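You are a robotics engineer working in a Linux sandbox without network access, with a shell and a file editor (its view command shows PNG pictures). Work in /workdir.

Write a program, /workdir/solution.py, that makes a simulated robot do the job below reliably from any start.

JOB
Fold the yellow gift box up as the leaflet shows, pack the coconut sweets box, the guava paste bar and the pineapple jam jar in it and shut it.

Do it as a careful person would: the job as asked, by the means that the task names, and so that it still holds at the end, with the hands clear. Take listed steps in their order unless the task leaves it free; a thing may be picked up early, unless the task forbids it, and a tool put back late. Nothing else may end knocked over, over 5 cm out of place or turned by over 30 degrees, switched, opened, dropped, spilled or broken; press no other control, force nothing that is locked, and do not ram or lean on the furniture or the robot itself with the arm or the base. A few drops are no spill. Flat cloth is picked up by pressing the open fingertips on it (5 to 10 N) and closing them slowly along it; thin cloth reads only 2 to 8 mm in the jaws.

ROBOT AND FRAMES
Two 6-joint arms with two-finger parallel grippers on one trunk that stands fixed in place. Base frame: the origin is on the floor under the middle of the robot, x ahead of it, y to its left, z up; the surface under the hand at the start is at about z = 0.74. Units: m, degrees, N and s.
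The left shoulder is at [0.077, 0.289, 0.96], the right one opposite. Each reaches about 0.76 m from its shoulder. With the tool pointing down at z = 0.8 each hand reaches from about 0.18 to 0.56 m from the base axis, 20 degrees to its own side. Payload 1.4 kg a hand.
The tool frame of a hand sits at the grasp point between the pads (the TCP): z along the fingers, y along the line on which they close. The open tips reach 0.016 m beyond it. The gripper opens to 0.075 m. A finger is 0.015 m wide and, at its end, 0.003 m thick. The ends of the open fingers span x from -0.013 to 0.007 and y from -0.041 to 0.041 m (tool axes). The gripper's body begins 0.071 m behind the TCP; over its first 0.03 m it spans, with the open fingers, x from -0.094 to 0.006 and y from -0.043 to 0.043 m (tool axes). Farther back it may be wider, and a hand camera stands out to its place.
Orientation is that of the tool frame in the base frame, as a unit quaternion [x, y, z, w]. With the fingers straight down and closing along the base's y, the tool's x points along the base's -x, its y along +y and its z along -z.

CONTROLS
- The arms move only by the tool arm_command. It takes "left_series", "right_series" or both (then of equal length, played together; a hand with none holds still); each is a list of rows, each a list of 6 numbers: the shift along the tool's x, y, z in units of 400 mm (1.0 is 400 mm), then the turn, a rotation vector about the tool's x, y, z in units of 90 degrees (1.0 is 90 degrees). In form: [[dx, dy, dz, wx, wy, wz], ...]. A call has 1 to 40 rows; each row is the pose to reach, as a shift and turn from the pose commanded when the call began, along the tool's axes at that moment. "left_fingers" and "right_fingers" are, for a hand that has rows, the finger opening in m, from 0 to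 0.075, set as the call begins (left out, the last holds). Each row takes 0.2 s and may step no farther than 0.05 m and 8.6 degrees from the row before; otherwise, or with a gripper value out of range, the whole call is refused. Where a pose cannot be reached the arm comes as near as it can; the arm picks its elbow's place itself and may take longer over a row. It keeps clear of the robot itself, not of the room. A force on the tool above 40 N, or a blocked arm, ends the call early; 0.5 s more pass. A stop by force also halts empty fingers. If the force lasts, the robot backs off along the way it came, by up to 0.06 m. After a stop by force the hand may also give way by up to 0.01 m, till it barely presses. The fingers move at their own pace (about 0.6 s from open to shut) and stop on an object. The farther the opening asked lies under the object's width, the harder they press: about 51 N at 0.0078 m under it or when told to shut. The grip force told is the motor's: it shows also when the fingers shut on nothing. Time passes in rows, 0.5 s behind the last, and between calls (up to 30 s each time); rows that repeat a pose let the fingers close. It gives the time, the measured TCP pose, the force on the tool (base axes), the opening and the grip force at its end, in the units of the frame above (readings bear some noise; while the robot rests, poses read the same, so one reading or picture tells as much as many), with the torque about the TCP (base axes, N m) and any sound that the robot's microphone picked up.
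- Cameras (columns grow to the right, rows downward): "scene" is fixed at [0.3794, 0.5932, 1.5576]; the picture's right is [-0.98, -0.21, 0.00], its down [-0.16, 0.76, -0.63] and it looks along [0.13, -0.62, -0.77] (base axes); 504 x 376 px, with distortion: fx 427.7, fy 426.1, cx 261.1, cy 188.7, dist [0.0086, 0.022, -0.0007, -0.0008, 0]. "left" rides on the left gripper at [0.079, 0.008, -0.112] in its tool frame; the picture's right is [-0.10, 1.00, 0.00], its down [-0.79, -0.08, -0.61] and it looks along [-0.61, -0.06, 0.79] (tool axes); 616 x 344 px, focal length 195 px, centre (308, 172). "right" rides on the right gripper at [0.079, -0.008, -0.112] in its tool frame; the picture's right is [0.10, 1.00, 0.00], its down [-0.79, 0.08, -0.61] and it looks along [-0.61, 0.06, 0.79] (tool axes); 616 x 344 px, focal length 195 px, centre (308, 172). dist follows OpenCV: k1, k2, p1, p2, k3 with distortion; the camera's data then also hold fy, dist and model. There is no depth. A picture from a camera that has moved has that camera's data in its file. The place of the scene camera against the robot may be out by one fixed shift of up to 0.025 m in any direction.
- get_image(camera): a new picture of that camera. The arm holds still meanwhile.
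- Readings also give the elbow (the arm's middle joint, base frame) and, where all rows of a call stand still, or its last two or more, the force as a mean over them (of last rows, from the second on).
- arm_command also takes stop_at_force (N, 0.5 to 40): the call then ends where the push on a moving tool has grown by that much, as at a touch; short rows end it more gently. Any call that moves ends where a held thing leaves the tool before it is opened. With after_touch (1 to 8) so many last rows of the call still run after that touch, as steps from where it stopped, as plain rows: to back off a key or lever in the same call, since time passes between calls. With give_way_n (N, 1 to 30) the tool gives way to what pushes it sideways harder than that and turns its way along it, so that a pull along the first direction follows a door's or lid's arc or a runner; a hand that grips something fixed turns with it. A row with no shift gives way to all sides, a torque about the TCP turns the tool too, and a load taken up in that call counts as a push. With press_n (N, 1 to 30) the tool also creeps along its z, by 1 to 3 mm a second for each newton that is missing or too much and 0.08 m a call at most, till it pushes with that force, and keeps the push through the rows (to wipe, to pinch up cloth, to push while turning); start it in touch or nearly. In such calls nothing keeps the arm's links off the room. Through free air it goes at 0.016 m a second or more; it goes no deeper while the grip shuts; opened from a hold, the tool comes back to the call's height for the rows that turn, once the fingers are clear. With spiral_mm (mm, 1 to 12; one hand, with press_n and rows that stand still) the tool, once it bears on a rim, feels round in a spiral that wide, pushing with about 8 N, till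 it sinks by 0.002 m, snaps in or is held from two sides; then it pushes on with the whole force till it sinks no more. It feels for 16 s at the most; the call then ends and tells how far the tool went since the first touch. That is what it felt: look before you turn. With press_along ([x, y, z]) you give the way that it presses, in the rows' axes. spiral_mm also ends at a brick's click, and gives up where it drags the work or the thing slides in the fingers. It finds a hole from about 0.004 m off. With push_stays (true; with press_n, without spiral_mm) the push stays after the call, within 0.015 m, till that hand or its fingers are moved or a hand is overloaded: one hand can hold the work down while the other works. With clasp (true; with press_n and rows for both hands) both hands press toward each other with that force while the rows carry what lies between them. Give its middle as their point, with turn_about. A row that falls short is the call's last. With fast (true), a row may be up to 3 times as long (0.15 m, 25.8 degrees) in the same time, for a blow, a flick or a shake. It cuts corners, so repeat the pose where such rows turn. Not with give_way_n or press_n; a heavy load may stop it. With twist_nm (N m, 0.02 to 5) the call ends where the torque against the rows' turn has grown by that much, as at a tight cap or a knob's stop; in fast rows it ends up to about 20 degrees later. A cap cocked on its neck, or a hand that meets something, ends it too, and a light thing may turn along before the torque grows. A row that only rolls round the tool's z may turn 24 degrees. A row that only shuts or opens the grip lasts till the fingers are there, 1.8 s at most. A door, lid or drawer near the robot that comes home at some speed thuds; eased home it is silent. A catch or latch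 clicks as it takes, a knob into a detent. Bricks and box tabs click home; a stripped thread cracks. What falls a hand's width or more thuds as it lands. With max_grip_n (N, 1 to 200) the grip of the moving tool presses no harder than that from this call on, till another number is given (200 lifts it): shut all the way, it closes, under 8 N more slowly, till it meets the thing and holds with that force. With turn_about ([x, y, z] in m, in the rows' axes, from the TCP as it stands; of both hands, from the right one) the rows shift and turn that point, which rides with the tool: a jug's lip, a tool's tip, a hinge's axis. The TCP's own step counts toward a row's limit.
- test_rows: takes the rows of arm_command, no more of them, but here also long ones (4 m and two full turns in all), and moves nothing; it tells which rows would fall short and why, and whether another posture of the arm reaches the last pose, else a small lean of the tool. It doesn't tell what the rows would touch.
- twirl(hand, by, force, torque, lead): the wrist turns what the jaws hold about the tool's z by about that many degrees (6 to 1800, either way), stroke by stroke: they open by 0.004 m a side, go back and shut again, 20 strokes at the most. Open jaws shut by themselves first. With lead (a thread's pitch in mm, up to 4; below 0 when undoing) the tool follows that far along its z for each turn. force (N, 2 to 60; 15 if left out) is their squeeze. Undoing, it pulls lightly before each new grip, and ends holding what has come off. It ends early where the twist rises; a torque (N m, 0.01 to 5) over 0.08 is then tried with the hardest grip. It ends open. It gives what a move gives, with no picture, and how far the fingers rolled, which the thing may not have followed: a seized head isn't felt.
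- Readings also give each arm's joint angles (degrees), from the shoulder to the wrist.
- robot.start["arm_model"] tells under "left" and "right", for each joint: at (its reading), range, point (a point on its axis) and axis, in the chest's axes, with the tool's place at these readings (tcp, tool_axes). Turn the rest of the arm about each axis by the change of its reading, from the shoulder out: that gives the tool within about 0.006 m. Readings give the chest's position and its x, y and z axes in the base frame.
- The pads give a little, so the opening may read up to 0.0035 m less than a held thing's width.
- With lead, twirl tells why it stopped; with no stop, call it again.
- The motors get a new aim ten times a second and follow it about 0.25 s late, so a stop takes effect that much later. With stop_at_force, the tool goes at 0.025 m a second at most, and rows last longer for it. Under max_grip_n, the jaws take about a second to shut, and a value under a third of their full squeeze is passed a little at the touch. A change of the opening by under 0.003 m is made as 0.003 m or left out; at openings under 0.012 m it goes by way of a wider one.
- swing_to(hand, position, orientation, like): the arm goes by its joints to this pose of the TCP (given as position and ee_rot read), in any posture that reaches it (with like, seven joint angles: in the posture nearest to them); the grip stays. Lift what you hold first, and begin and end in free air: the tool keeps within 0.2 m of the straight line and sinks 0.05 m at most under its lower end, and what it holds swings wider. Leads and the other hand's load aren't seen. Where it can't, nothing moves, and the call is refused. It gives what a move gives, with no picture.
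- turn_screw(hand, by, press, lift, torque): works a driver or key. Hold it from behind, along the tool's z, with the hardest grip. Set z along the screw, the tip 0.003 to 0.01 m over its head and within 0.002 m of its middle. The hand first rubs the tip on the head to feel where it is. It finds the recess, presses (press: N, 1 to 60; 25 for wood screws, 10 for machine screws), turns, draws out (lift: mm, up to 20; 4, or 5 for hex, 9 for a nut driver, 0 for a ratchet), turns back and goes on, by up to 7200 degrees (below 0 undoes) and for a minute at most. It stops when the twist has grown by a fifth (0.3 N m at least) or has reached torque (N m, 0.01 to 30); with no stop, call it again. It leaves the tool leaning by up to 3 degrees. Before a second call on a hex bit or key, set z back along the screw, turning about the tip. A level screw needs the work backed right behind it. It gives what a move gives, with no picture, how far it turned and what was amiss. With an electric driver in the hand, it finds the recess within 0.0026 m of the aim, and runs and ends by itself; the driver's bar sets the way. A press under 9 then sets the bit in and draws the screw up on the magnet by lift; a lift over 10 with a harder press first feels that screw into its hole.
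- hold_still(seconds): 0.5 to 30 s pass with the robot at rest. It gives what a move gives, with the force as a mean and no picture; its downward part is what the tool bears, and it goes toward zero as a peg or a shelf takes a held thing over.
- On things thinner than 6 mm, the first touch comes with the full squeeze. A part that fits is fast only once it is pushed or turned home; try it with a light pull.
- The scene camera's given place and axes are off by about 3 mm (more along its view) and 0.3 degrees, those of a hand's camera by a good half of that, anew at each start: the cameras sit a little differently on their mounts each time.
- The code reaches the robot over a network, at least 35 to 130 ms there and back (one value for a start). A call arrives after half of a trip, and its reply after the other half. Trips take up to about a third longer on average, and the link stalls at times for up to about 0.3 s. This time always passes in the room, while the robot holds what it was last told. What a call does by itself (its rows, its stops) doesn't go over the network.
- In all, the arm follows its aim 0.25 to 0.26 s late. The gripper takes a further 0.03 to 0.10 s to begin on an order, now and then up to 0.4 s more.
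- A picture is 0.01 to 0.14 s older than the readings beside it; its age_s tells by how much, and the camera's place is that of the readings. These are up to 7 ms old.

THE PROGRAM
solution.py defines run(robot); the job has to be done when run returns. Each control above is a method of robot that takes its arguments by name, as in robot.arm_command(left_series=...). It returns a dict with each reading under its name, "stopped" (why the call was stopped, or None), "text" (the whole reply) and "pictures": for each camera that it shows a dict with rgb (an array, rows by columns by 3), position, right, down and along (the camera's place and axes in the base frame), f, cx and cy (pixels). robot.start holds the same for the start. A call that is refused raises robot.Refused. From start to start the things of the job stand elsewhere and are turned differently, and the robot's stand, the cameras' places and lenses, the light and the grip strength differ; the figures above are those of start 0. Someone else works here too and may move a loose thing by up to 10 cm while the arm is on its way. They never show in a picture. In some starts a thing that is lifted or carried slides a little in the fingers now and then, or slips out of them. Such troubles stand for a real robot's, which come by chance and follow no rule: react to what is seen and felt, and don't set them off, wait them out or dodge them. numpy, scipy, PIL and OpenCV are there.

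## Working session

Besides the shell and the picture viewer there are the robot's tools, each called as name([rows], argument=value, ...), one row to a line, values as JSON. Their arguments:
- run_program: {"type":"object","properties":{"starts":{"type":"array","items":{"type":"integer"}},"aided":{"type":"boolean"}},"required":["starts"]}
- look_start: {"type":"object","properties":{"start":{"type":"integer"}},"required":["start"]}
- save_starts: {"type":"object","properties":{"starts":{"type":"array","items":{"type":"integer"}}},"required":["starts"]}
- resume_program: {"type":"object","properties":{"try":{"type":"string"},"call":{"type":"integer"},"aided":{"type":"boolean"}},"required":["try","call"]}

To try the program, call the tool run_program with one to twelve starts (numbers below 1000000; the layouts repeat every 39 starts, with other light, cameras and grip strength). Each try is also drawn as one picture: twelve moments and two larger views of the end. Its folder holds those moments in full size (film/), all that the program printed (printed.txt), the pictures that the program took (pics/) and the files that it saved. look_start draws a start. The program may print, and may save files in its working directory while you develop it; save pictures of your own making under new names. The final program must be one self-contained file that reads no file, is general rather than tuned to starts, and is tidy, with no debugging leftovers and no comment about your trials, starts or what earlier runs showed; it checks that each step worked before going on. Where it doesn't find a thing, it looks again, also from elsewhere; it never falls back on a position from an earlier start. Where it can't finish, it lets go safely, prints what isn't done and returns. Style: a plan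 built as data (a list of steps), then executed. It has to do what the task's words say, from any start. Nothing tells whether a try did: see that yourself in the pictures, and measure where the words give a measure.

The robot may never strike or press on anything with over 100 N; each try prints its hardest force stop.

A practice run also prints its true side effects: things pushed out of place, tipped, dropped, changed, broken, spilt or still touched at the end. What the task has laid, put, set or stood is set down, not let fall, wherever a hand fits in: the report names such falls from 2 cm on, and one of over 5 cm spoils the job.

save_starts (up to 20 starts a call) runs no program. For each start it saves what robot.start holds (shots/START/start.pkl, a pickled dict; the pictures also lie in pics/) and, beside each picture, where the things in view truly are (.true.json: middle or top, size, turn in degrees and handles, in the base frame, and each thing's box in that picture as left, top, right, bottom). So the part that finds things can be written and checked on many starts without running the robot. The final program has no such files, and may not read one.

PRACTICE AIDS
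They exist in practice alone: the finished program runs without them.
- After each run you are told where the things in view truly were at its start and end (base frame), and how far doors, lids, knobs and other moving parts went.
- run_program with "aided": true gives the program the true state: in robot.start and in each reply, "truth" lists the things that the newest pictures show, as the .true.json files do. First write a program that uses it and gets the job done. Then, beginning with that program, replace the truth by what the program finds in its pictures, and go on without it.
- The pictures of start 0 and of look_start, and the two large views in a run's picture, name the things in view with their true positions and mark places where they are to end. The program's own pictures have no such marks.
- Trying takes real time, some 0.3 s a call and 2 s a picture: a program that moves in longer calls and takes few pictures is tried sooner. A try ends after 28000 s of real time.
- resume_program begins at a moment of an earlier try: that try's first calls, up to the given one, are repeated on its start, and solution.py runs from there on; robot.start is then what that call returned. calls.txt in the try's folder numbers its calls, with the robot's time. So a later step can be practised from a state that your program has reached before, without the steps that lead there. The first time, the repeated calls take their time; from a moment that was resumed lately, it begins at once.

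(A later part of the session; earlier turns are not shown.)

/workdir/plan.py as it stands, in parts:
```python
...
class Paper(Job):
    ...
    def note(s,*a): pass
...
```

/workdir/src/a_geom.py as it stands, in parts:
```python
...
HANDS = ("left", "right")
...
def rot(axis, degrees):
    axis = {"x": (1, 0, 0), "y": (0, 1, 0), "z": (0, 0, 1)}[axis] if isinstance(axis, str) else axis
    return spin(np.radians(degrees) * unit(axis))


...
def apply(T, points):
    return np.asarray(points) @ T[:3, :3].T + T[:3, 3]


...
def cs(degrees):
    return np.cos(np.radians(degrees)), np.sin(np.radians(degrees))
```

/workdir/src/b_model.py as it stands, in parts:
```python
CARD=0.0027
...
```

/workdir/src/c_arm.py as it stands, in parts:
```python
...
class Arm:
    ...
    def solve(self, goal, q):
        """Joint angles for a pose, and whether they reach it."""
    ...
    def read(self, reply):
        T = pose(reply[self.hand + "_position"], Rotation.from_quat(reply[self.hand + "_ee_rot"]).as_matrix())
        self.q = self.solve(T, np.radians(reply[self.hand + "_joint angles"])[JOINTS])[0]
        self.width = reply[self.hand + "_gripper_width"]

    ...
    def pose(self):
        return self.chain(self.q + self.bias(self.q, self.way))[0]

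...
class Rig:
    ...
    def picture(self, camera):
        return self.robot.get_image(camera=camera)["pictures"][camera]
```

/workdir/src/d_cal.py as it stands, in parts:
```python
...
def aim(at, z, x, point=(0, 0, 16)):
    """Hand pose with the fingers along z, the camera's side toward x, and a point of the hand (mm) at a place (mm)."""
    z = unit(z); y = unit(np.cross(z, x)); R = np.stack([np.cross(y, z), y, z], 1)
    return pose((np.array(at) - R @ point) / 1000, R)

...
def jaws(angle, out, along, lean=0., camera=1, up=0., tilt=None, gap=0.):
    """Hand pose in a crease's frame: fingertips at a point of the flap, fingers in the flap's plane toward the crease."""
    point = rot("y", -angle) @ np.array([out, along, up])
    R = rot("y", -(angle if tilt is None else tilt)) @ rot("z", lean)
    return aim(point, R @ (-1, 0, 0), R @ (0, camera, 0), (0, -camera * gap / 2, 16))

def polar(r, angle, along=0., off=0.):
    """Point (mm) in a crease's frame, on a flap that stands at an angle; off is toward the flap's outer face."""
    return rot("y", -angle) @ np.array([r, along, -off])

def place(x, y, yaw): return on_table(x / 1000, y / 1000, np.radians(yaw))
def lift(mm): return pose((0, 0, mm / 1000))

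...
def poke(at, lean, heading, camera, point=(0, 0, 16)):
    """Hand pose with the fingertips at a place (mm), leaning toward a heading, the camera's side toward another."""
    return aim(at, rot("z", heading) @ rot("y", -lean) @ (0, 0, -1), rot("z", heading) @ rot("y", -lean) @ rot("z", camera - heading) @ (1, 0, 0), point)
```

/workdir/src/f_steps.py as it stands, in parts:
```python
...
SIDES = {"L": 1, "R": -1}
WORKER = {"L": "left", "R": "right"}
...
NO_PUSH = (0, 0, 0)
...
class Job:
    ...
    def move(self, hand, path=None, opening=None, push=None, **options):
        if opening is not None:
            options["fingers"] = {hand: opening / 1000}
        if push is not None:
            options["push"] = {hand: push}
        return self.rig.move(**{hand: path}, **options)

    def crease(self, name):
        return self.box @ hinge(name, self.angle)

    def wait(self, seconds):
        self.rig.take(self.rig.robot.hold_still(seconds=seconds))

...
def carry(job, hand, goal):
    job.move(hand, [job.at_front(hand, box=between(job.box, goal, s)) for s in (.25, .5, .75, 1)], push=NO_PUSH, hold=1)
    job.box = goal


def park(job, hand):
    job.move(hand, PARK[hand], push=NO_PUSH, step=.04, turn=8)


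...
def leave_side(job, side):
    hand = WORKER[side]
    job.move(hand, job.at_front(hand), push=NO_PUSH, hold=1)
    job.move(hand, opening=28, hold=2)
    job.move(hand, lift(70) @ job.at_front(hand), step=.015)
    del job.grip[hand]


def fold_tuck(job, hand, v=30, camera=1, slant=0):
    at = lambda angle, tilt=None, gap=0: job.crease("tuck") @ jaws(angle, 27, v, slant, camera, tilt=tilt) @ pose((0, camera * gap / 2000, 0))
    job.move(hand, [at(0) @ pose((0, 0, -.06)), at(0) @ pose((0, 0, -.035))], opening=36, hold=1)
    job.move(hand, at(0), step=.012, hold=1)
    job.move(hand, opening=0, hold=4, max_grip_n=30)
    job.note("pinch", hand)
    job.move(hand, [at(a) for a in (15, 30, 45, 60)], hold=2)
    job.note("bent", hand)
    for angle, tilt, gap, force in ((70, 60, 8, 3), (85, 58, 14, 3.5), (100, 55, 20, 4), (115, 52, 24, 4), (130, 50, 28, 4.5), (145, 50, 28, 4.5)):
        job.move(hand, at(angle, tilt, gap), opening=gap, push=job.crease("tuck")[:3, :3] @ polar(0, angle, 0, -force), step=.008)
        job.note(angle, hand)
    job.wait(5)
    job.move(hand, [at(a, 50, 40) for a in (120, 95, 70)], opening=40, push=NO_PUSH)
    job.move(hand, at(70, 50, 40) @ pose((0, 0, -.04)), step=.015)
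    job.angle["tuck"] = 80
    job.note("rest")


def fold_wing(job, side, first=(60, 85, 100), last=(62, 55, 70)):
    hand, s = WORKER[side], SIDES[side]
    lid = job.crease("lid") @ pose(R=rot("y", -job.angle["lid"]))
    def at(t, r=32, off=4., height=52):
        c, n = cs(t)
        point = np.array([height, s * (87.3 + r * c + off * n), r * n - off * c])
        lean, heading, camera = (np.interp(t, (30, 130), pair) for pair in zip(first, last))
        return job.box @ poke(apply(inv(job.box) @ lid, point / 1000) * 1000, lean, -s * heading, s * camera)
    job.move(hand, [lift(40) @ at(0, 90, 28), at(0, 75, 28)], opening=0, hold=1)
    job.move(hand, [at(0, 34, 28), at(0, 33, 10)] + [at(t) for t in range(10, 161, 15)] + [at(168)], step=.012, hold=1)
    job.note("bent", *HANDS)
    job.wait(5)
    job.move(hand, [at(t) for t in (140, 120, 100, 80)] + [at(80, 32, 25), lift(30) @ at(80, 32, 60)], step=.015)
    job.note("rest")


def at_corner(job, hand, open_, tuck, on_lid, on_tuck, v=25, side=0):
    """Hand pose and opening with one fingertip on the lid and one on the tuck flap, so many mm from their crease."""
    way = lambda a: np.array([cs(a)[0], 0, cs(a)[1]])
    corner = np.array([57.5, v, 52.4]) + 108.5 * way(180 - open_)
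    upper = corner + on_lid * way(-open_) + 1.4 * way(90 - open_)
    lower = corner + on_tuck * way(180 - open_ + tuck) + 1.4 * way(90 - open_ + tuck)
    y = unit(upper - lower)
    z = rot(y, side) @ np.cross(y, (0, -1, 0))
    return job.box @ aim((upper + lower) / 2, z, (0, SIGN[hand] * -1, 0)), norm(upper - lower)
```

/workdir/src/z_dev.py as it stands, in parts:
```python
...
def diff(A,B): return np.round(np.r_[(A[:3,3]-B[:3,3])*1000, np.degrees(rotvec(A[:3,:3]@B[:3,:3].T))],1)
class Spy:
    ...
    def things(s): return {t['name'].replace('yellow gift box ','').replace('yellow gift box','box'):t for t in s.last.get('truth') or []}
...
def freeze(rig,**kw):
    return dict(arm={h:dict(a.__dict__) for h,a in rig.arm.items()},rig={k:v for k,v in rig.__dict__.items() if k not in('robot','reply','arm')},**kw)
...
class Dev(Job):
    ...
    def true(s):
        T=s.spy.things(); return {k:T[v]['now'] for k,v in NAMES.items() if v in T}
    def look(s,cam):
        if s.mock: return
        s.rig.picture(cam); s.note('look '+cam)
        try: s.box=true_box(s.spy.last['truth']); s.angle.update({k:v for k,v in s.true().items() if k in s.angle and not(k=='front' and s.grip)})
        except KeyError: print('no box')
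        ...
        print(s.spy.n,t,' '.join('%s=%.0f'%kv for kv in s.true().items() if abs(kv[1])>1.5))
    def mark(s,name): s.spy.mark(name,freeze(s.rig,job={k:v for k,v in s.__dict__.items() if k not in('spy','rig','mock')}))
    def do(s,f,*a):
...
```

```bash
cd /workdir; python3 - <<'P'
s=open('/workdir/src/f_steps.py').read()
a=s.index('def fold_tuck('); b=s.index('def fold_wing(')
s=s[:a]+'''def fold_tuck(job, hand, v=0, camera=1, slant=0):
    at = lambda angle, tilt=None, gap=0: job.crease("tuck") @ jaws(angle, 27, v, slant, camera, tilt=tilt) @ pose((0, -camera * gap / 2000, 0))
    job.move(hand, [lift(45) @ at(0, 20), lift(25) @ at(0, 20)], opening=44, hold=1)
    job.move(hand, at(0, 20), step=.012, hold=1)
    job.move(hand, opening=0, hold=4, max_grip_n=30)
    job.note("pinch", hand)
    job.move(hand, [at(a) for a in (25, 40, 55, 68)], hold=2)
    job.note("bent", hand)
    for angle, tilt, gap, force in ((78, 66, 8, 3), (90, 62, 14, 3.5), (103, 58, 20, 4), (117, 55, 24, 4), (131, 52, 28, 4.5), (145, 52, 28, 4.5)):
        job.move(hand, at(angle, tilt, gap), opening=gap, push=job.crease("tuck")[:3, :3] @ polar(0, angle, 0, -force), step=.008)
        job.note(angle, hand)
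    job.wait(5)
    job.move(hand, [at(a, 52, 40) for a in (120, 95, 70)], opening=40, push=NO_PUSH)
    job.move(hand, at(70, 60, 40) @ pose((0, 0, -.04)), step=.015)
    job.angle["tuck"] = 80
    job.note("rest")


'''+s[b:]
s+='''

def close_lid(job, hand, v=25, slant=0):
    for stage in ((85, 70, 12, 50), (60, 70, 22, 45), (38, 80, 30, 32), (30, 120, 30, 26), (17, 118, 30, 26)):
        T, opening = at_corner(job, hand, *stage, v, slant)
        job.move(hand, T, opening=opening)
'''
open('/workdir/src/f_steps.py','w').write(s)
P
cat >> plan.py <<'E'
def quick(J,h,every=1):
    seen={}
    for k,(T,*_) in list(enumerate(J.states))[::every]:
        key=T[h].tobytes()
        if key not in seen:
            q,m,j=ik(h,T[h]); seen[key]=(round(m),j,k)
    return min(seen.values())
DONE=dict(front=88,back=88,lid=5,fearL=90,bearL=90,outerL=90,topL=83,innerL=97,fearR=90,bearR=90,outerR=90,topR=83,innerR=97)
E
cat > c7.py <<'E'
from plan import *
J=Paper(place(450,60,0),DONE); fold_tuck(J,'right',-30,1)
for k in (9,12): print((apply(inv(J.box)@J.states[k][0]['right'],[(0,s*J.states[k][1]['right']/2,.016) for s in (1,-1)])*1000).round().tolist())
for pl in [(x,y,a) for x,y in ((420,40),(420,120),(450,190)) for a in (-25,0,20,40)]:
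    out=[]
    for h in HANDS:
        r=[]
        for cam in (1,-1):
            J=Paper(place(*pl),DONE); fold_tuck(J,h,0,cam); r.append(quick(J,h,2)+(cam,))
        out.append('T'+h[0]+str(max(r)))
    for side in 'LR':
        J=Paper(place(*pl),DONE); fold_wing(J,side); out.append('W'+side+str(quick(J,WORKER[side],2)))
    for h in HANDS:
        J=Paper(place(*pl),DONE); close_lid(J,h,0); out.append('C'+h[0]+str(quick(J,h)))
    print(pl,' '.join(out).replace(', ',','))
E
python3 c7.py
```

```text
[[27.0, -30.0, 153.0], [17.0, -30.0, 136.0]]
[[38.0, -30.0, 138.0], [22.0, -30.0, 115.0]]
(420, 40, -25) Tl(29,4,0,1) Tr(-61,6,16,1) WL(-99,0,0) WR(23,3,20) Cl(-99,0,0) Cr(-99,0,0)
(420, 40, 0) Tl(19,4,0,1) Tr(-11,6,0,1) WL(23,4,0) WR(29,5,0) Cl(-99,0,0) Cr(-99,0,0)
(420, 40, 20) Tl(6,4,0,1) Tr(10,6,0,1) WL(19,3,10) WR(-99,0,0) Cl(-99,0,0) Cr(-99,0,0)
(420, 40, 40) Tl(-59,6,12,-1) Tr(22,4,0,1) WL(9,3,20) WR(-99,0,0) Cl(-60,6,3) Cr(-99,0,0)
(420, 120, -25) Tl(17,3,16,1) Tr(-99,0,0,1) WL(-99,0,0) WR(34,3,20) Cl(-99,0,0) Cr(-99,0,0)
(420, 120, 0) Tl(29,4,0,1) Tr(-99,0,0,1) WL(0,4,0) WR(33,5,0) Cl(-99,0,0) Cr(-99,0,0)
(420, 120, 20) Tl(21,4,0,1) Tr(-99,0,0,1) WL(13,3,12) WR(-99,0,0) Cl(-27,6,4) Cr(-99,0,0)
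(420, 120, 40) Tl(10,4,0,1) Tr(-99,0,0,1) WL(4,3,20) WR(-99,0,0) Cl(-57,6,4) Cr(-99,0,0)
(450, 190, -25) Tl(21,3,16,-1) Tr(-99,0,0,1) WL(-99,0,0) WR(52,3,20) Cl(-99,0,0) Cr(-99,0,0)
(450, 190, 0) Tl(25,3,16,1) Tr(-99,0,0,1) WL(-99,0,0) WR(37,5,0) Cl(-99,0,0) Cr(-99,0,0)
(450, 190, 20) Tl(25,4,0,1) Tr(-99,0,0,1) WL(20,3,12) WR(-99,0,0) Cl(-99,0,0) Cr(-99,0,0)
(450, 190, 40) Tl(16,4,0,1) Tr(-99,0,0,1) WL(11,3,10) WR(-99,0,0) Cl(-41,6,4) Cr(-99,0,0)
```

```bash
cd /workdir; python3 - <<'P'
s=open('/workdir/src/f_steps.py').read()
s=s[:s.index('def at_corner(')]
s+='''def at_corner(job, hand, open_, on_lid, lean, opening, v=0, back=0):
    """Hand pose with the far fingertip on the lid, so many mm from its free edge, and the near one before the tuck flap."""
    way = lambda a: np.array([cs(a)[0], 0, cs(a)[1]])
    point = np.array([57.5, v, 52.4]) + (108.5 - on_lid) * way(180 - open_) + (1.4 + back) * way(90 - open_)
    return job.box @ aim(point, way(lean - 90), (0, -1, 0), (0, -opening / 2, 16))


def close_lid(job, hand):
    at = lambda *a, **k: at_corner(job, hand, *a, **k)
    job.move(hand, [lift(50) @ at(85, 14, 14, 75, back=12), at(85, 14, 14, 75, back=12)], opening=75, hold=1)
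    job.note("over", hand)
    job.move(hand, [at(a, r, 14, 75) for a, r in ((75, 16), (60, 20), (48, 24), (38, 27))], step=.012, hold=1)
    job.note("down", hand)
    job.mark("lid_down")
    for open_, lean, opening in ((36, 12, 50), (35, 14, 40), (33, 16, 31)):
        job.move(hand, at(open_, 28, lean, opening), opening=opening, step=.008, hold=1, max_grip_n=20)
        job.note((open_, opening), hand)
    job.move(hand, [at(a, 28, 48 - a, 31) for a in (28, 22, 17)], step=.006, hold=1, push=(0, 0, -1.5))
    job.note("in", hand)
    job.move(hand, at(15, 28, 30, 62), opening=62, hold=2)
    job.note("open", hand)
    job.move(hand, at(0, 26, 25, 62), step=.006, hold=1, push=(0, 0, -6))
    job.note("shut", hand)
    job.move(hand, lift(70) @ at(0, 26, 25, 62), push=NO_PUSH)


GOODS = {"coconut sweets box": dict(width=42, height=30, depth=13, v=51, grip=5),
         "guava paste bar": dict(width=36, height=24, depth=13, v=-51, grip=5),
         "pineapple jam jar": dict(width=43, height=39, depth=18, v=-1.5, grip=10)}
PACK_LEAN = 32


def pack(job, name):
    good, hand = GOODS[name], "right"
    arm = job.rig.arm[hand]
    held = lambda item, tilt=0: item @ pose((0, 0, (good["height"] - good["depth"]) / 1000)) @ pose(R=rot("x", tilt)) @ poke((1, 0, 0), PACK_LEAN, 0, 180)
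    item = job.find(name)
    options = [held(item @ pose(R=rot("z", turn)), tilt * np.sign(item[0, 1]) * cs(turn)[0]) for tilt in range(0, 25, 4) for turn in (180, 0)]
    for T in options:
        solved = [arm.solve(lift(z) @ T, arm.q0) for z in (0, 90)]
        if all(ok and np.degrees(q[2]) > 22 and np.all(np.abs(q - arm.limits.mean(1)) < np.diff(arm.limits)[:, 0] / 2 - .1) for q, ok in solved):
            break
    print(name, np.round(T[:3, 2], 2))
    job.move(hand, [lift(90) @ T, lift(45) @ T], opening=72, hold=1)
    job.move(hand, T, step=.012, hold=1)
    job.move(hand, opening=0, hold=8, max_grip_n=good["grip"])
    job.note("grip", hand)
    S = held(job.box @ pose((-.003, good["v"] / 1000, CARD)))
    job.move(hand, [lift(90) @ T, pose(job.box[:3, :3] @ (-.03, 0, .1)) @ S, lift(60) @ S], hold=2)
    job.note("over", hand)
    job.move(hand, S, step=.01, hold=2)
    job.note("down", hand)
    job.move(hand, opening=good["width"] + 6, hold=2)
    job.move(hand, [lift(30) @ S, pose(job.box[:3, :3] @ (-.03, 0, .08)) @ S], step=.015)


def press_side(job, side):
    hand = WORKER[side]
    at = lambda z: job.box @ poke((-12, SIDES[side] * 94, z), 30, 60 * -SIDES[side], 150 * SIDES[side])
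    job.move(hand, at(80), opening=0, hold=2)
    job.move(hand, at(54), step=.008, hold=1)
    for force in (6, 12):
        job.move(hand, [at(52)] * 2, push=(0, 0, -force), hold=1)
        job.note(force, hand)
    job.move(hand, at(85), push=NO_PUSH)
'''
open('/workdir/src/f_steps.py','w').write(s)
s=open('/workdir/src/z_dev.py').read()
s=s.replace("    def mark(s,name): s.spy.mark(name,freeze(s.rig,job","""    def find(s,name):
        if s.mock: t=[t for t in __import__('json').load(open(__import__('glob').glob('/workdir/shots/7/pics/*scene*.true.json')[0])) if t['name']==name][0]
        else:
            if name not in s.spy.things(): s.rig.picture('scene')
            if name not in s.spy.things(): s.rig.picture('right')
            t=s.spy.things()[name]
        return pose((*t['centre'][:2],.75),rot('z',t['yaw']))
    def mark(s,name): s.spy.mark(name,freeze(s.rig,job""")
open('/workdir/src/z_dev.py','w').write(s)
P
cat > e27.py <<'E'
def run(robot):
    with Dev(robot,'051_start7','walls') as J:
        press_side(J,'R'); park(J,'right'); carry(J,'left',place(420,45,22)); leave_side(J,'L'); park(J,'left'); J.look('scene'); J.mark('ready')
        for n in GOODS: pack(J,n); J.look('right')
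        J.mark('packed')
E
./t e27.py
```

```text
resume 051_start7 187
FAIL TypeError("string indices must be integers, not 'str'")
    817 run for n in GOODS: pack(J,n); J.look('right')
    685 pack item = job.find(name)
    803 find if s.mock: t=[t for t in __import__('json').load(open(__import__('glob').glob('/workdir/shots/7/pics/*scene*.true.json')[0])) if t['name']==name][0]
```

```bash
cd /workdir && ls && wc -l src/*.py && cat t && cat e27.py
```

```text
__pycache__
a1.py
a10.py
a2.py
a3.py
a4.py
a5.py
a6.py
a7.py
a8.py
a9.py
ang.py
b1.py
b2.py
b3.py
b4.py
b5.py
b6.py
b7.py
b8.py
b9.py
blank.py
c1.py
c2.py
c3.py
c4.py
c5.py
c6.py
c7.py
c8.py
calib.pkl
chk.py
dev.py
dry.py
e1.py
e10.py
e11.py
e12.py
e13.py
e14.py
e15.py
e16.py
e17.py
e18.py
e19.py
e2.py
e20.py
e21.py
e22.py
e23.py
e24.py
e25.py
e26.py
e27.py
e3.py
e4.py
e5.py
e6.py
e7.py
e8.py
e9.py
flat.py
geo.py
goods.pkl
kin.py
leaf.py
lib.py
mk
model.py
pics
pics.py
plan.py
runs
shots
solution.py
src
start0
t
top.py
v
   65 src/a_geom.py
   68 src/b_model.py
  171 src/c_arm.py
   76 src/d_cal.py
  333 src/f_steps.py
  100 src/z_dev.py
  813 total
#!/bin/bash
# ./t eN.py [G] : build, dry-run from the Dev(...) mark named in the file
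cd /workdir; ./mk $1 >/dev/null
python3 - "$@" <<'P'
import re,sys,pickle,subprocess
run,name=re.search(r"Dev\(robot,'([^']+)','([^']+)'",open(sys.argv[1]).read()).groups()
n=pickle.load(open(f'runs/{run}/marks.pkl','rb'))[name][0]
print('resume',run,n,flush=True); subprocess.run(['python3','dry.py',run,str(n)]+sys.argv[2:])
P
def run(robot):
    with Dev(robot,'051_start7','walls') as J:
        press_side(J,'R'); park(J,'right'); carry(J,'left',place(420,45,22)); leave_side(J,'L'); park(J,'left'); J.look('scene'); J.mark('ready')
        for n in GOODS: pack(J,n); J.look('right')
        J.mark('packed')
```

```bash
cd /workdir && cat src/a_geom.py src/b_model.py src/c_arm.py
```

```text
import cv2
import numpy as np
from numpy.linalg import inv, norm
from scipy.ndimage import map_coordinates
from scipy.optimize import least_squares
from scipy.spatial.transform import Rotation

HANDS = ("left", "right")
TABLE = 0.74


# ---------------------------------------------------------------- geometry

def unit(v):
    v = np.asarray(v, float)
    return v / (norm(v, axis=-1, keepdims=True) + 1e-12)


def pose(p=(0, 0, 0), R=np.eye(3)):
    T = np.eye(4)
    T[:3, :3], T[:3, 3] = R, p
    return T


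def spin(w):
    return cv2.Rodrigues(np.array(w, float))[0]


def rot(axis, degrees):
    axis = {"x": (1, 0, 0), "y": (0, 1, 0), "z": (0, 0, 1)}[axis] if isinstance(axis, str) else axis
    return spin(np.radians(degrees) * unit(axis))


def rotvec(R):
    return Rotation.from_matrix(R[:3, :3]).as_rotvec()


def twist(x):
    return pose(x[:3], spin(x[3:6]))


def apply(T, points):
    return np.asarray(points) @ T[:3, :3].T + T[:3, 3]


def between(A, B, s):
    return pose(A[:3, 3] + s * (B[:3, 3] - A[:3, 3]), A[:3, :3] @ spin(s * rotvec(A[:3, :3].T @ B[:3, :3])))


def gap(A, B):
    return norm(A[:3, 3] - B[:3, 3]), np.degrees(norm(rotvec(A[:3, :3].T @ B[:3, :3])))


def on_table(x, y, yaw):
    return pose((x, y, TABLE), spin((0, 0, yaw)))


def planar(T):
    return np.array([T[0, 3], T[1, 3], np.arctan2(T[1, 0], T[0, 0])])


def cs(degrees):
    return np.cos(np.radians(degrees)), np.sin(np.radians(degrees))


CARD=0.0027
def _mirror(half): return half+[(u,-v) for u,v in half[::-1]]
def _arc(cu,cv,r,a0,a1,n): return [(cu+r*np.cos(a),cv+r*np.sin(a)) for a in np.radians(np.linspace(a0,a1,n))]
_EAR=[(60,95),(104.5,95),(103.5,122),(91,147),(63,147),(60,143.5)]
# name: parent, point on the crease, direction from the crease into the panel, outline (mm)
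PANELS={'base':(None,None,None,_mirror([(-56.5,98.2),(56.5,98.2)])),
 'front':('base',(-56.5,0),(-1,0),_mirror([(-56.5,95),(-107,95)]+_arc(-107,0,11,90,15,4))),
 'back':('base',(56.5,0),(1,0),_mirror([(56.5,95),(107.5,95)])),
 'lid':('back',(107.5,0),(1,0),_mirror([(107.5,87.3),(216,87.3)])),
 'tuck':('lid',(216,0),(1,0),_mirror([(216,82.5)]+_arc(238.5,60.5,22,90,0,5)))}
for side,sg in (('L',1),('R',-1)):
    for name,parent,at,pts in (
        ('fear','front',95,[(-u,v) for u,v in _EAR]),('bear','back',95,_EAR),
        ('outer','base',98.2,[(-57,98.2),(57,98.2),(57,149.3),(-57,149.3)]),
        ('top','outer'+side,149.3,[(-54,149.3),(54,149.3),(54,156.2),(-54,156.2)]),
        ('inner','top'+side,156.2,[(-54,156.2),(54,156.2),(51,206),(39.5,206),(39,209),(20,209),(19.5,206),(-19.5,206),(-20,209),(-39,209),(-39.5,206),(-51,206)]),
        ('wing','lid',87.3,[(109,87.3),(208,87.3),(194.5,129.5),(156,129.5),(135,117),(119,104),(111,94)])):
        PANELS[name+side]=(parent,(0,sg*at),(0,sg),[(u,sg*v) for u,v in pts])
SLOTS=[[(su*17.7,sv*89),(su*41.3,sv*89),(su*41.3,sv*93.6),(su*17.7,sv*93.6)] for su in(1,-1) for sv in(1,-1)]
POLY={n:np.array(p[3])/1000 for n,p in PANELS.items()}
def panel_poses(ang):
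    T={'base':np.eye(4)}
    for n,(par,at,out,_) in PANELS.items():
        if par:
            c=np.array([at[0]/1000,at[1]/1000,CARD/2]); R=rot((out[1],-out[0],0),ang.get(n,0.))
            T[n]=T[par]@pose(c-R@c,R)
    return T
def cam_pose(c): return pose(c['position'],Rotation.from_matrix(np.array([c['right'],c['down'],c['along']]).T).as_matrix())
def project(c,P):
    z=np.maximum(P[...,2],1e-3); x=P[...,0]/z; y=P[...,1]/z
    if 'dist' in c:
        k1,k2,p1,p2,k3=c['dist']; r2=x*x+y*y; s=1+k1*r2+k2*r2*r2+k3*r2**3
        x,y=x*s+2*p1*x*y+p2*(r2+2*x*x), y*s+p1*(r2+2*y*y)+2*p2*x*y
    return np.stack([c['cx']-.5+c['f']*x, c['cy']-.5+c.get('fy',c['f'])*y],-1)
def flat_outline(step=0.004):
    pts=[];nrm=[]
    def inside(p): return any(cv2.pointPolygonTest((P*1000).astype(np.float32),(float(p[0]*1000),float(p[1]*1000)),False)>=0 for P in POLY.values())
    for P,hole in [(P,0) for P in POLY.values()]+[(np.array(S)/1000,1) for S in SLOTS]:
        sg=np.sign(np.sum(P[:,0]*np.roll(P[:,1],-1)-P[:,1]*np.roll(P[:,0],-1)))*(-1 if hole else 1)
        for a,b in zip(P,np.roll(P,-1,0)):
            L=np.linalg.norm(b-a); n=int(L/step+.5)
            if L<0.004: continue
            o=sg*np.array([b[1]-a[1],a[0]-b[0]])/L
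            for s in (np.arange(n)+.5)/n:
                p=a+(b-a)*s
                if hole or not (inside(p+o*.001) or inside(p+o*.005)): pts.append([*p,CARD]);nrm.append([*o,0])
    return np.array(pts),np.array(nrm)
FP,FN=flat_outline()
def yellow(rgb):
    f=rgb.astype(np.float32); return (f[...,0]+f[...,1])/2-f[...,2]
def sample(im,px): return map_coordinates(im,[px[...,1],px[...,0]],order=1,mode='nearest')
def fit_flat(c,X,ranges=(30,20,12,6,3,3)):
    "X: box in camera"
    Y=yellow(c['rgb']); V=c['rgb'].max(-1).astype(np.float32); H,W=Y.shape
    for rng in ranges:
        px=project(c,apply(X,FP)); tn=project(c,apply(X,FP+np.cross([0,0,1],FN)*.001))-px
        n=np.stack([tn[:,1],-tn[:,0]],1); n/=np.linalg.norm(n,axis=1)[:,None]+1e-9
        n*=np.sign(np.sum(n*(project(c,apply(X,FP+FN*.001))-px),1))[:,None]
        s=np.arange(-rng,rng+.1,.25); Q=px[:,None]+s[None,:,None]*n[:,None]
        g=sample(Y,Q-n[:,None]*.8)-sample(Y,Q+n[:,None]*.8)
        g*=(sample(V,Q+n[:,None]*5)>85)
        k=(g*(1-.5*(s/rng)**2)).argmax(1); i=np.arange(len(k))
        ok=(g[i,k]>25)&(px[:,0]>3)&(px[:,0]<W-4)&(px[:,1]>3)&(px[:,1]<H-4)&(apply(X,FP)[:,2]>.03)
        q=Q[i,k][ok]; nn=n[ok]
        f=lambda x: np.sum((project(c,apply(X@twist(x),FP[ok]))-q)*nn,1)
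        r=least_squares(f,np.zeros(6),loss='cauchy',f_scale=rng/6,x_scale=[1,1,1,5,5,5],max_nfev=15)
        X=X@twist(r.x)
    return X,(np.abs(r.fun)<1).sum(),ok.sum(),np.median(np.abs(r.fun))
# ---------------------------------------------------------------- arms

JOINTS = [0, 1, 3, 4, 5, 6]
FRICTION = np.radians([0.31, 1.2, 0.85, 0.70, 0.74, 0.68])
STIFFNESS = np.array([80.0, 80.0, 80.0, 11.0, 10.0, 10.0])
PLAY = np.radians([0.18, 0.0, 0.0, 0.0, 0.06, 0.08])
TIP = np.array([0.0, 0.0, 0.016])


class Trouble(Exception):
    """A step can't be carried out."""


class Arm:
    """Kinematics of one arm, with the joint errors that the cameras have measured."""

    def __init__(self, start, hand):
        model = start["arm_model"][hand]
        chest = pose(start["chest position"], np.array(start["chest axes"]).T)
        self.hand = hand
        self.q0 = np.radians(model["at"])[JOINTS]
        self.limits = np.radians(model["range"])[JOINTS]
        self.points = apply(chest, np.array(model["point"])[JOINTS])
        self.axes = unit(np.array(model["axis"])[JOINTS] @ chest[:3, :3].T)
        self.home = chest @ pose(model["tcp"], Rotation.from_matrix(np.array(model["tool_axes"]).T).as_matrix())
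        self.errors = np.zeros(14)
        self.way = np.zeros(6)
        self.push = np.zeros(3)
        self.read(start)
        self.command = self.chain(self.q)[0]
        self.goal = self.pose()

    def chain(self, q):
        R, t = np.eye(3), np.zeros(3)
        points, axes = np.empty((6, 3)), np.empty((6, 3))
        for i in range(6):
            points[i], axes[i] = R @ self.points[i] + t, R @ self.axes[i]
            R = R @ spin(self.axes[i] * (q[i] - self.q0[i]))
            t = points[i] - R @ self.points[i]
        return pose(t, R) @ self.home, points, axes

    def solve(self, goal, q):
        """Joint angles for a pose, and whether they reach it."""
        q = np.array(q, float)
        for _ in range(40):
            T, points, axes = self.chain(q)
            miss = np.r_[goal[:3, 3] - T[:3, 3], rotvec(goal[:3, :3] @ T[:3, :3].T)]
            if np.abs(miss).max() < 3e-5:
                return q, True
            J = np.vstack([np.cross(axes, T[:3, 3] - points).T, axes.T])
            dq = np.linalg.solve(J.T @ J + 1e-5 * np.eye(6), J.T @ miss)
            q += dq * min(1.0, 0.3 / np.abs(dq).max())
        return q, False

    def read(self, reply):
        T = pose(reply[self.hand + "_position"], Rotation.from_quat(reply[self.hand + "_ee_rot"]).as_matrix())
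        self.q = self.solve(T, np.radians(reply[self.hand + "_joint angles"])[JOINTS])[0]
        self.width = reply[self.hand + "_gripper_width"]

    def bias(self, q, way, errors=None):
        """How far the links stand from the motors' readings: offsets, play and the wrist's sag."""
        errors = self.errors if errors is None else errors
        T, points, axes = self.chain(q)
        load = np.sum(np.cross(apply(T, (-0.04, 0, -0.1)) - points[3:5], (0, 0, -9.0)) * axes[3:5], axis=1)
        return errors[:6] - PLAY * way + np.r_[0, 0, 0, (errors[6:8] + [0.008, 0]) * load, 0]

    def pose(self):
        return self.chain(self.q + self.bias(self.q, self.way))[0]

    def motor_path(self, poses, pushes):
        """Commanded poses that make the tool follow these true poses despite the joints' friction."""
        q, way, commands = self.q.copy(), self.way.copy(), []
        link = q + self.bias(q, way)
        for goal, push in zip(poses, pushes):
            link, reached = self.solve(goal, link)
            want = link - self.bias(link - self.errors[:6], way)
            moving = np.abs(want - q) > np.radians(0.1)
            way = np.where(moving, np.sign(want - q), way)
            q = np.where(moving, want, q)
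            _, points, axes = self.chain(q)
            spring = np.sum(np.cross(apply(goal, TIP) - points, push) * axes, axis=1) / STIFFNESS
            aim = q + FRICTION * way + spring
            if not reached or np.any(np.abs(aim - self.limits.mean(1)) > np.diff(self.limits)[:, 0] / 2 - 0.01):
                raise Trouble(f"the {self.hand} arm can't reach {np.round(goal[:3, 3], 3)} {np.degrees(aim).round()}")
            commands.append(self.chain(aim)[0])
        return commands, way


class Rig:
    """Both arms, their cameras and the link to the robot."""

    def __init__(self, robot):
        self.robot = robot
        self.reply = robot.start
        self.arm = {h: Arm(robot.start, h) for h in HANDS}

    def take(self, reply):
        self.reply = reply
        for arm in self.arm.values():
            arm.read(reply)

    def move(self, left=None, right=None, step=0.025, turn=5.0, hold=0, fingers=None, push=None, **options):
        """Take the hands through true poses, in step with each other."""
        fingers, push = fingers or {}, push or {}
        paths = {h: [p] if isinstance(p, np.ndarray) else list(p)
                 for h, p in zip(HANDS, (left, right)) if p is not None}
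        count = max(map(len, paths.values()), default=0)
        paths = {h: [self.arm[h].goal] + p + p[-1:] * (count - len(p)) for h, p in paths.items()}
        poses = {h: [] for h in paths}
        for i in range(count):
            far, round_ = np.max([gap(p[i], p[i + 1]) for p in paths.values()], axis=0)
            n = max(1, int(np.ceil(max(far / step, round_ / turn))))
            for h, p in paths.items():
                poses[h] += [between(p[i], p[i + 1], (k + 1) / n) for k in range(n)]
        plans = {}
        for h, p in poses.items():
            arm = self.arm[h]
            before, arm.push = arm.push, np.array(push.get(h, arm.push), float)
            plans[h] = arm.motor_path(p, np.linspace(before, arm.push, len(p) + 1)[1:])
        hands = sorted(set(paths) | set(fingers))
        rows = [{h: self.arm[h].command for h in hands}]
        for i in range(max(map(len, poses.values()), default=0)):
            last, new = rows[-1], {h: plans[h][0][i] if h in plans else rows[0][h] for h in hands}
            far, round_ = np.max([gap(last[h], new[h]) for h in hands], axis=0)
            n = max(1, int(np.ceil(max(far / 0.048, round_ / 8.3))))
            rows += [{h: between(last[h], new[h], (k + 1) / n) for h in hands} for k in range(n)]
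        rows = rows[1:] + rows[-1:] * (hold if count else max(hold, 1))
        for h in paths:
            self.arm[h].goal, self.arm[h].way = paths[h][-1], plans[h][1]
        while rows:
            n = next((i for i, row in enumerate(rows)
                      if i == 40 or any(gap(self.arm[h].command, row[h])[1] > 160 for h in hands)), len(rows))
            call = {h + "_fingers": float(w) for h, w in fingers.items()}
            for h in hands:
                steps = [inv(self.arm[h].command) @ row[h] for row in rows[:n]]
                call[h + "_series"] = [np.r_[D[:3, 3] / 0.4, rotvec(D) / (np.pi / 2)].tolist() for D in steps]
                self.arm[h].command = rows[n - 1][h]
            rows = rows[n:]
            self.take(self.robot.arm_command(**call, **options))
            if self.reply["stopped"] or "out of reach" in self.reply["text"]:
                self.resync(*hands)
                return False
        return True

    def resync(self, *hands):
        """Rows count from the commanded pose, which a stop leaves uncertain: set it to where the hand is."""
        for h in hands:
            arm, now = self.arm[h], self.reply
            arm.command, arm.push = arm.chain(arm.q)[0], np.zeros(3)
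            try:
                self.take(self.robot.swing_to(hand=h, position=now[h + "_position"], orientation=now[h + "_ee_rot"],
                                              like=now[h + "_joint angles"]))
            except self.robot.Refused as refusal:
                print("refused", refusal)
            arm.goal = arm.pose()
        for h in set(HANDS) - set(hands):
            arm = self.arm[h]
            arm.command, arm.push = arm.chain(arm.q)[0], np.zeros(3)

    def settle(self, *hands, within=0.002, tries=2):
        """Correct what the hands have fallen short of their goals in free air."""
        for _ in range(tries):
            off = {h: self.arm[h].goal for h in hands if gap(self.arm[h].goal, self.arm[h].pose())[0] > within}
            if not off:
                return
            self.move(**off, hold=2)

    def picture(self, camera):
        return self.robot.get_image(camera=camera)["pictures"][camera]
```

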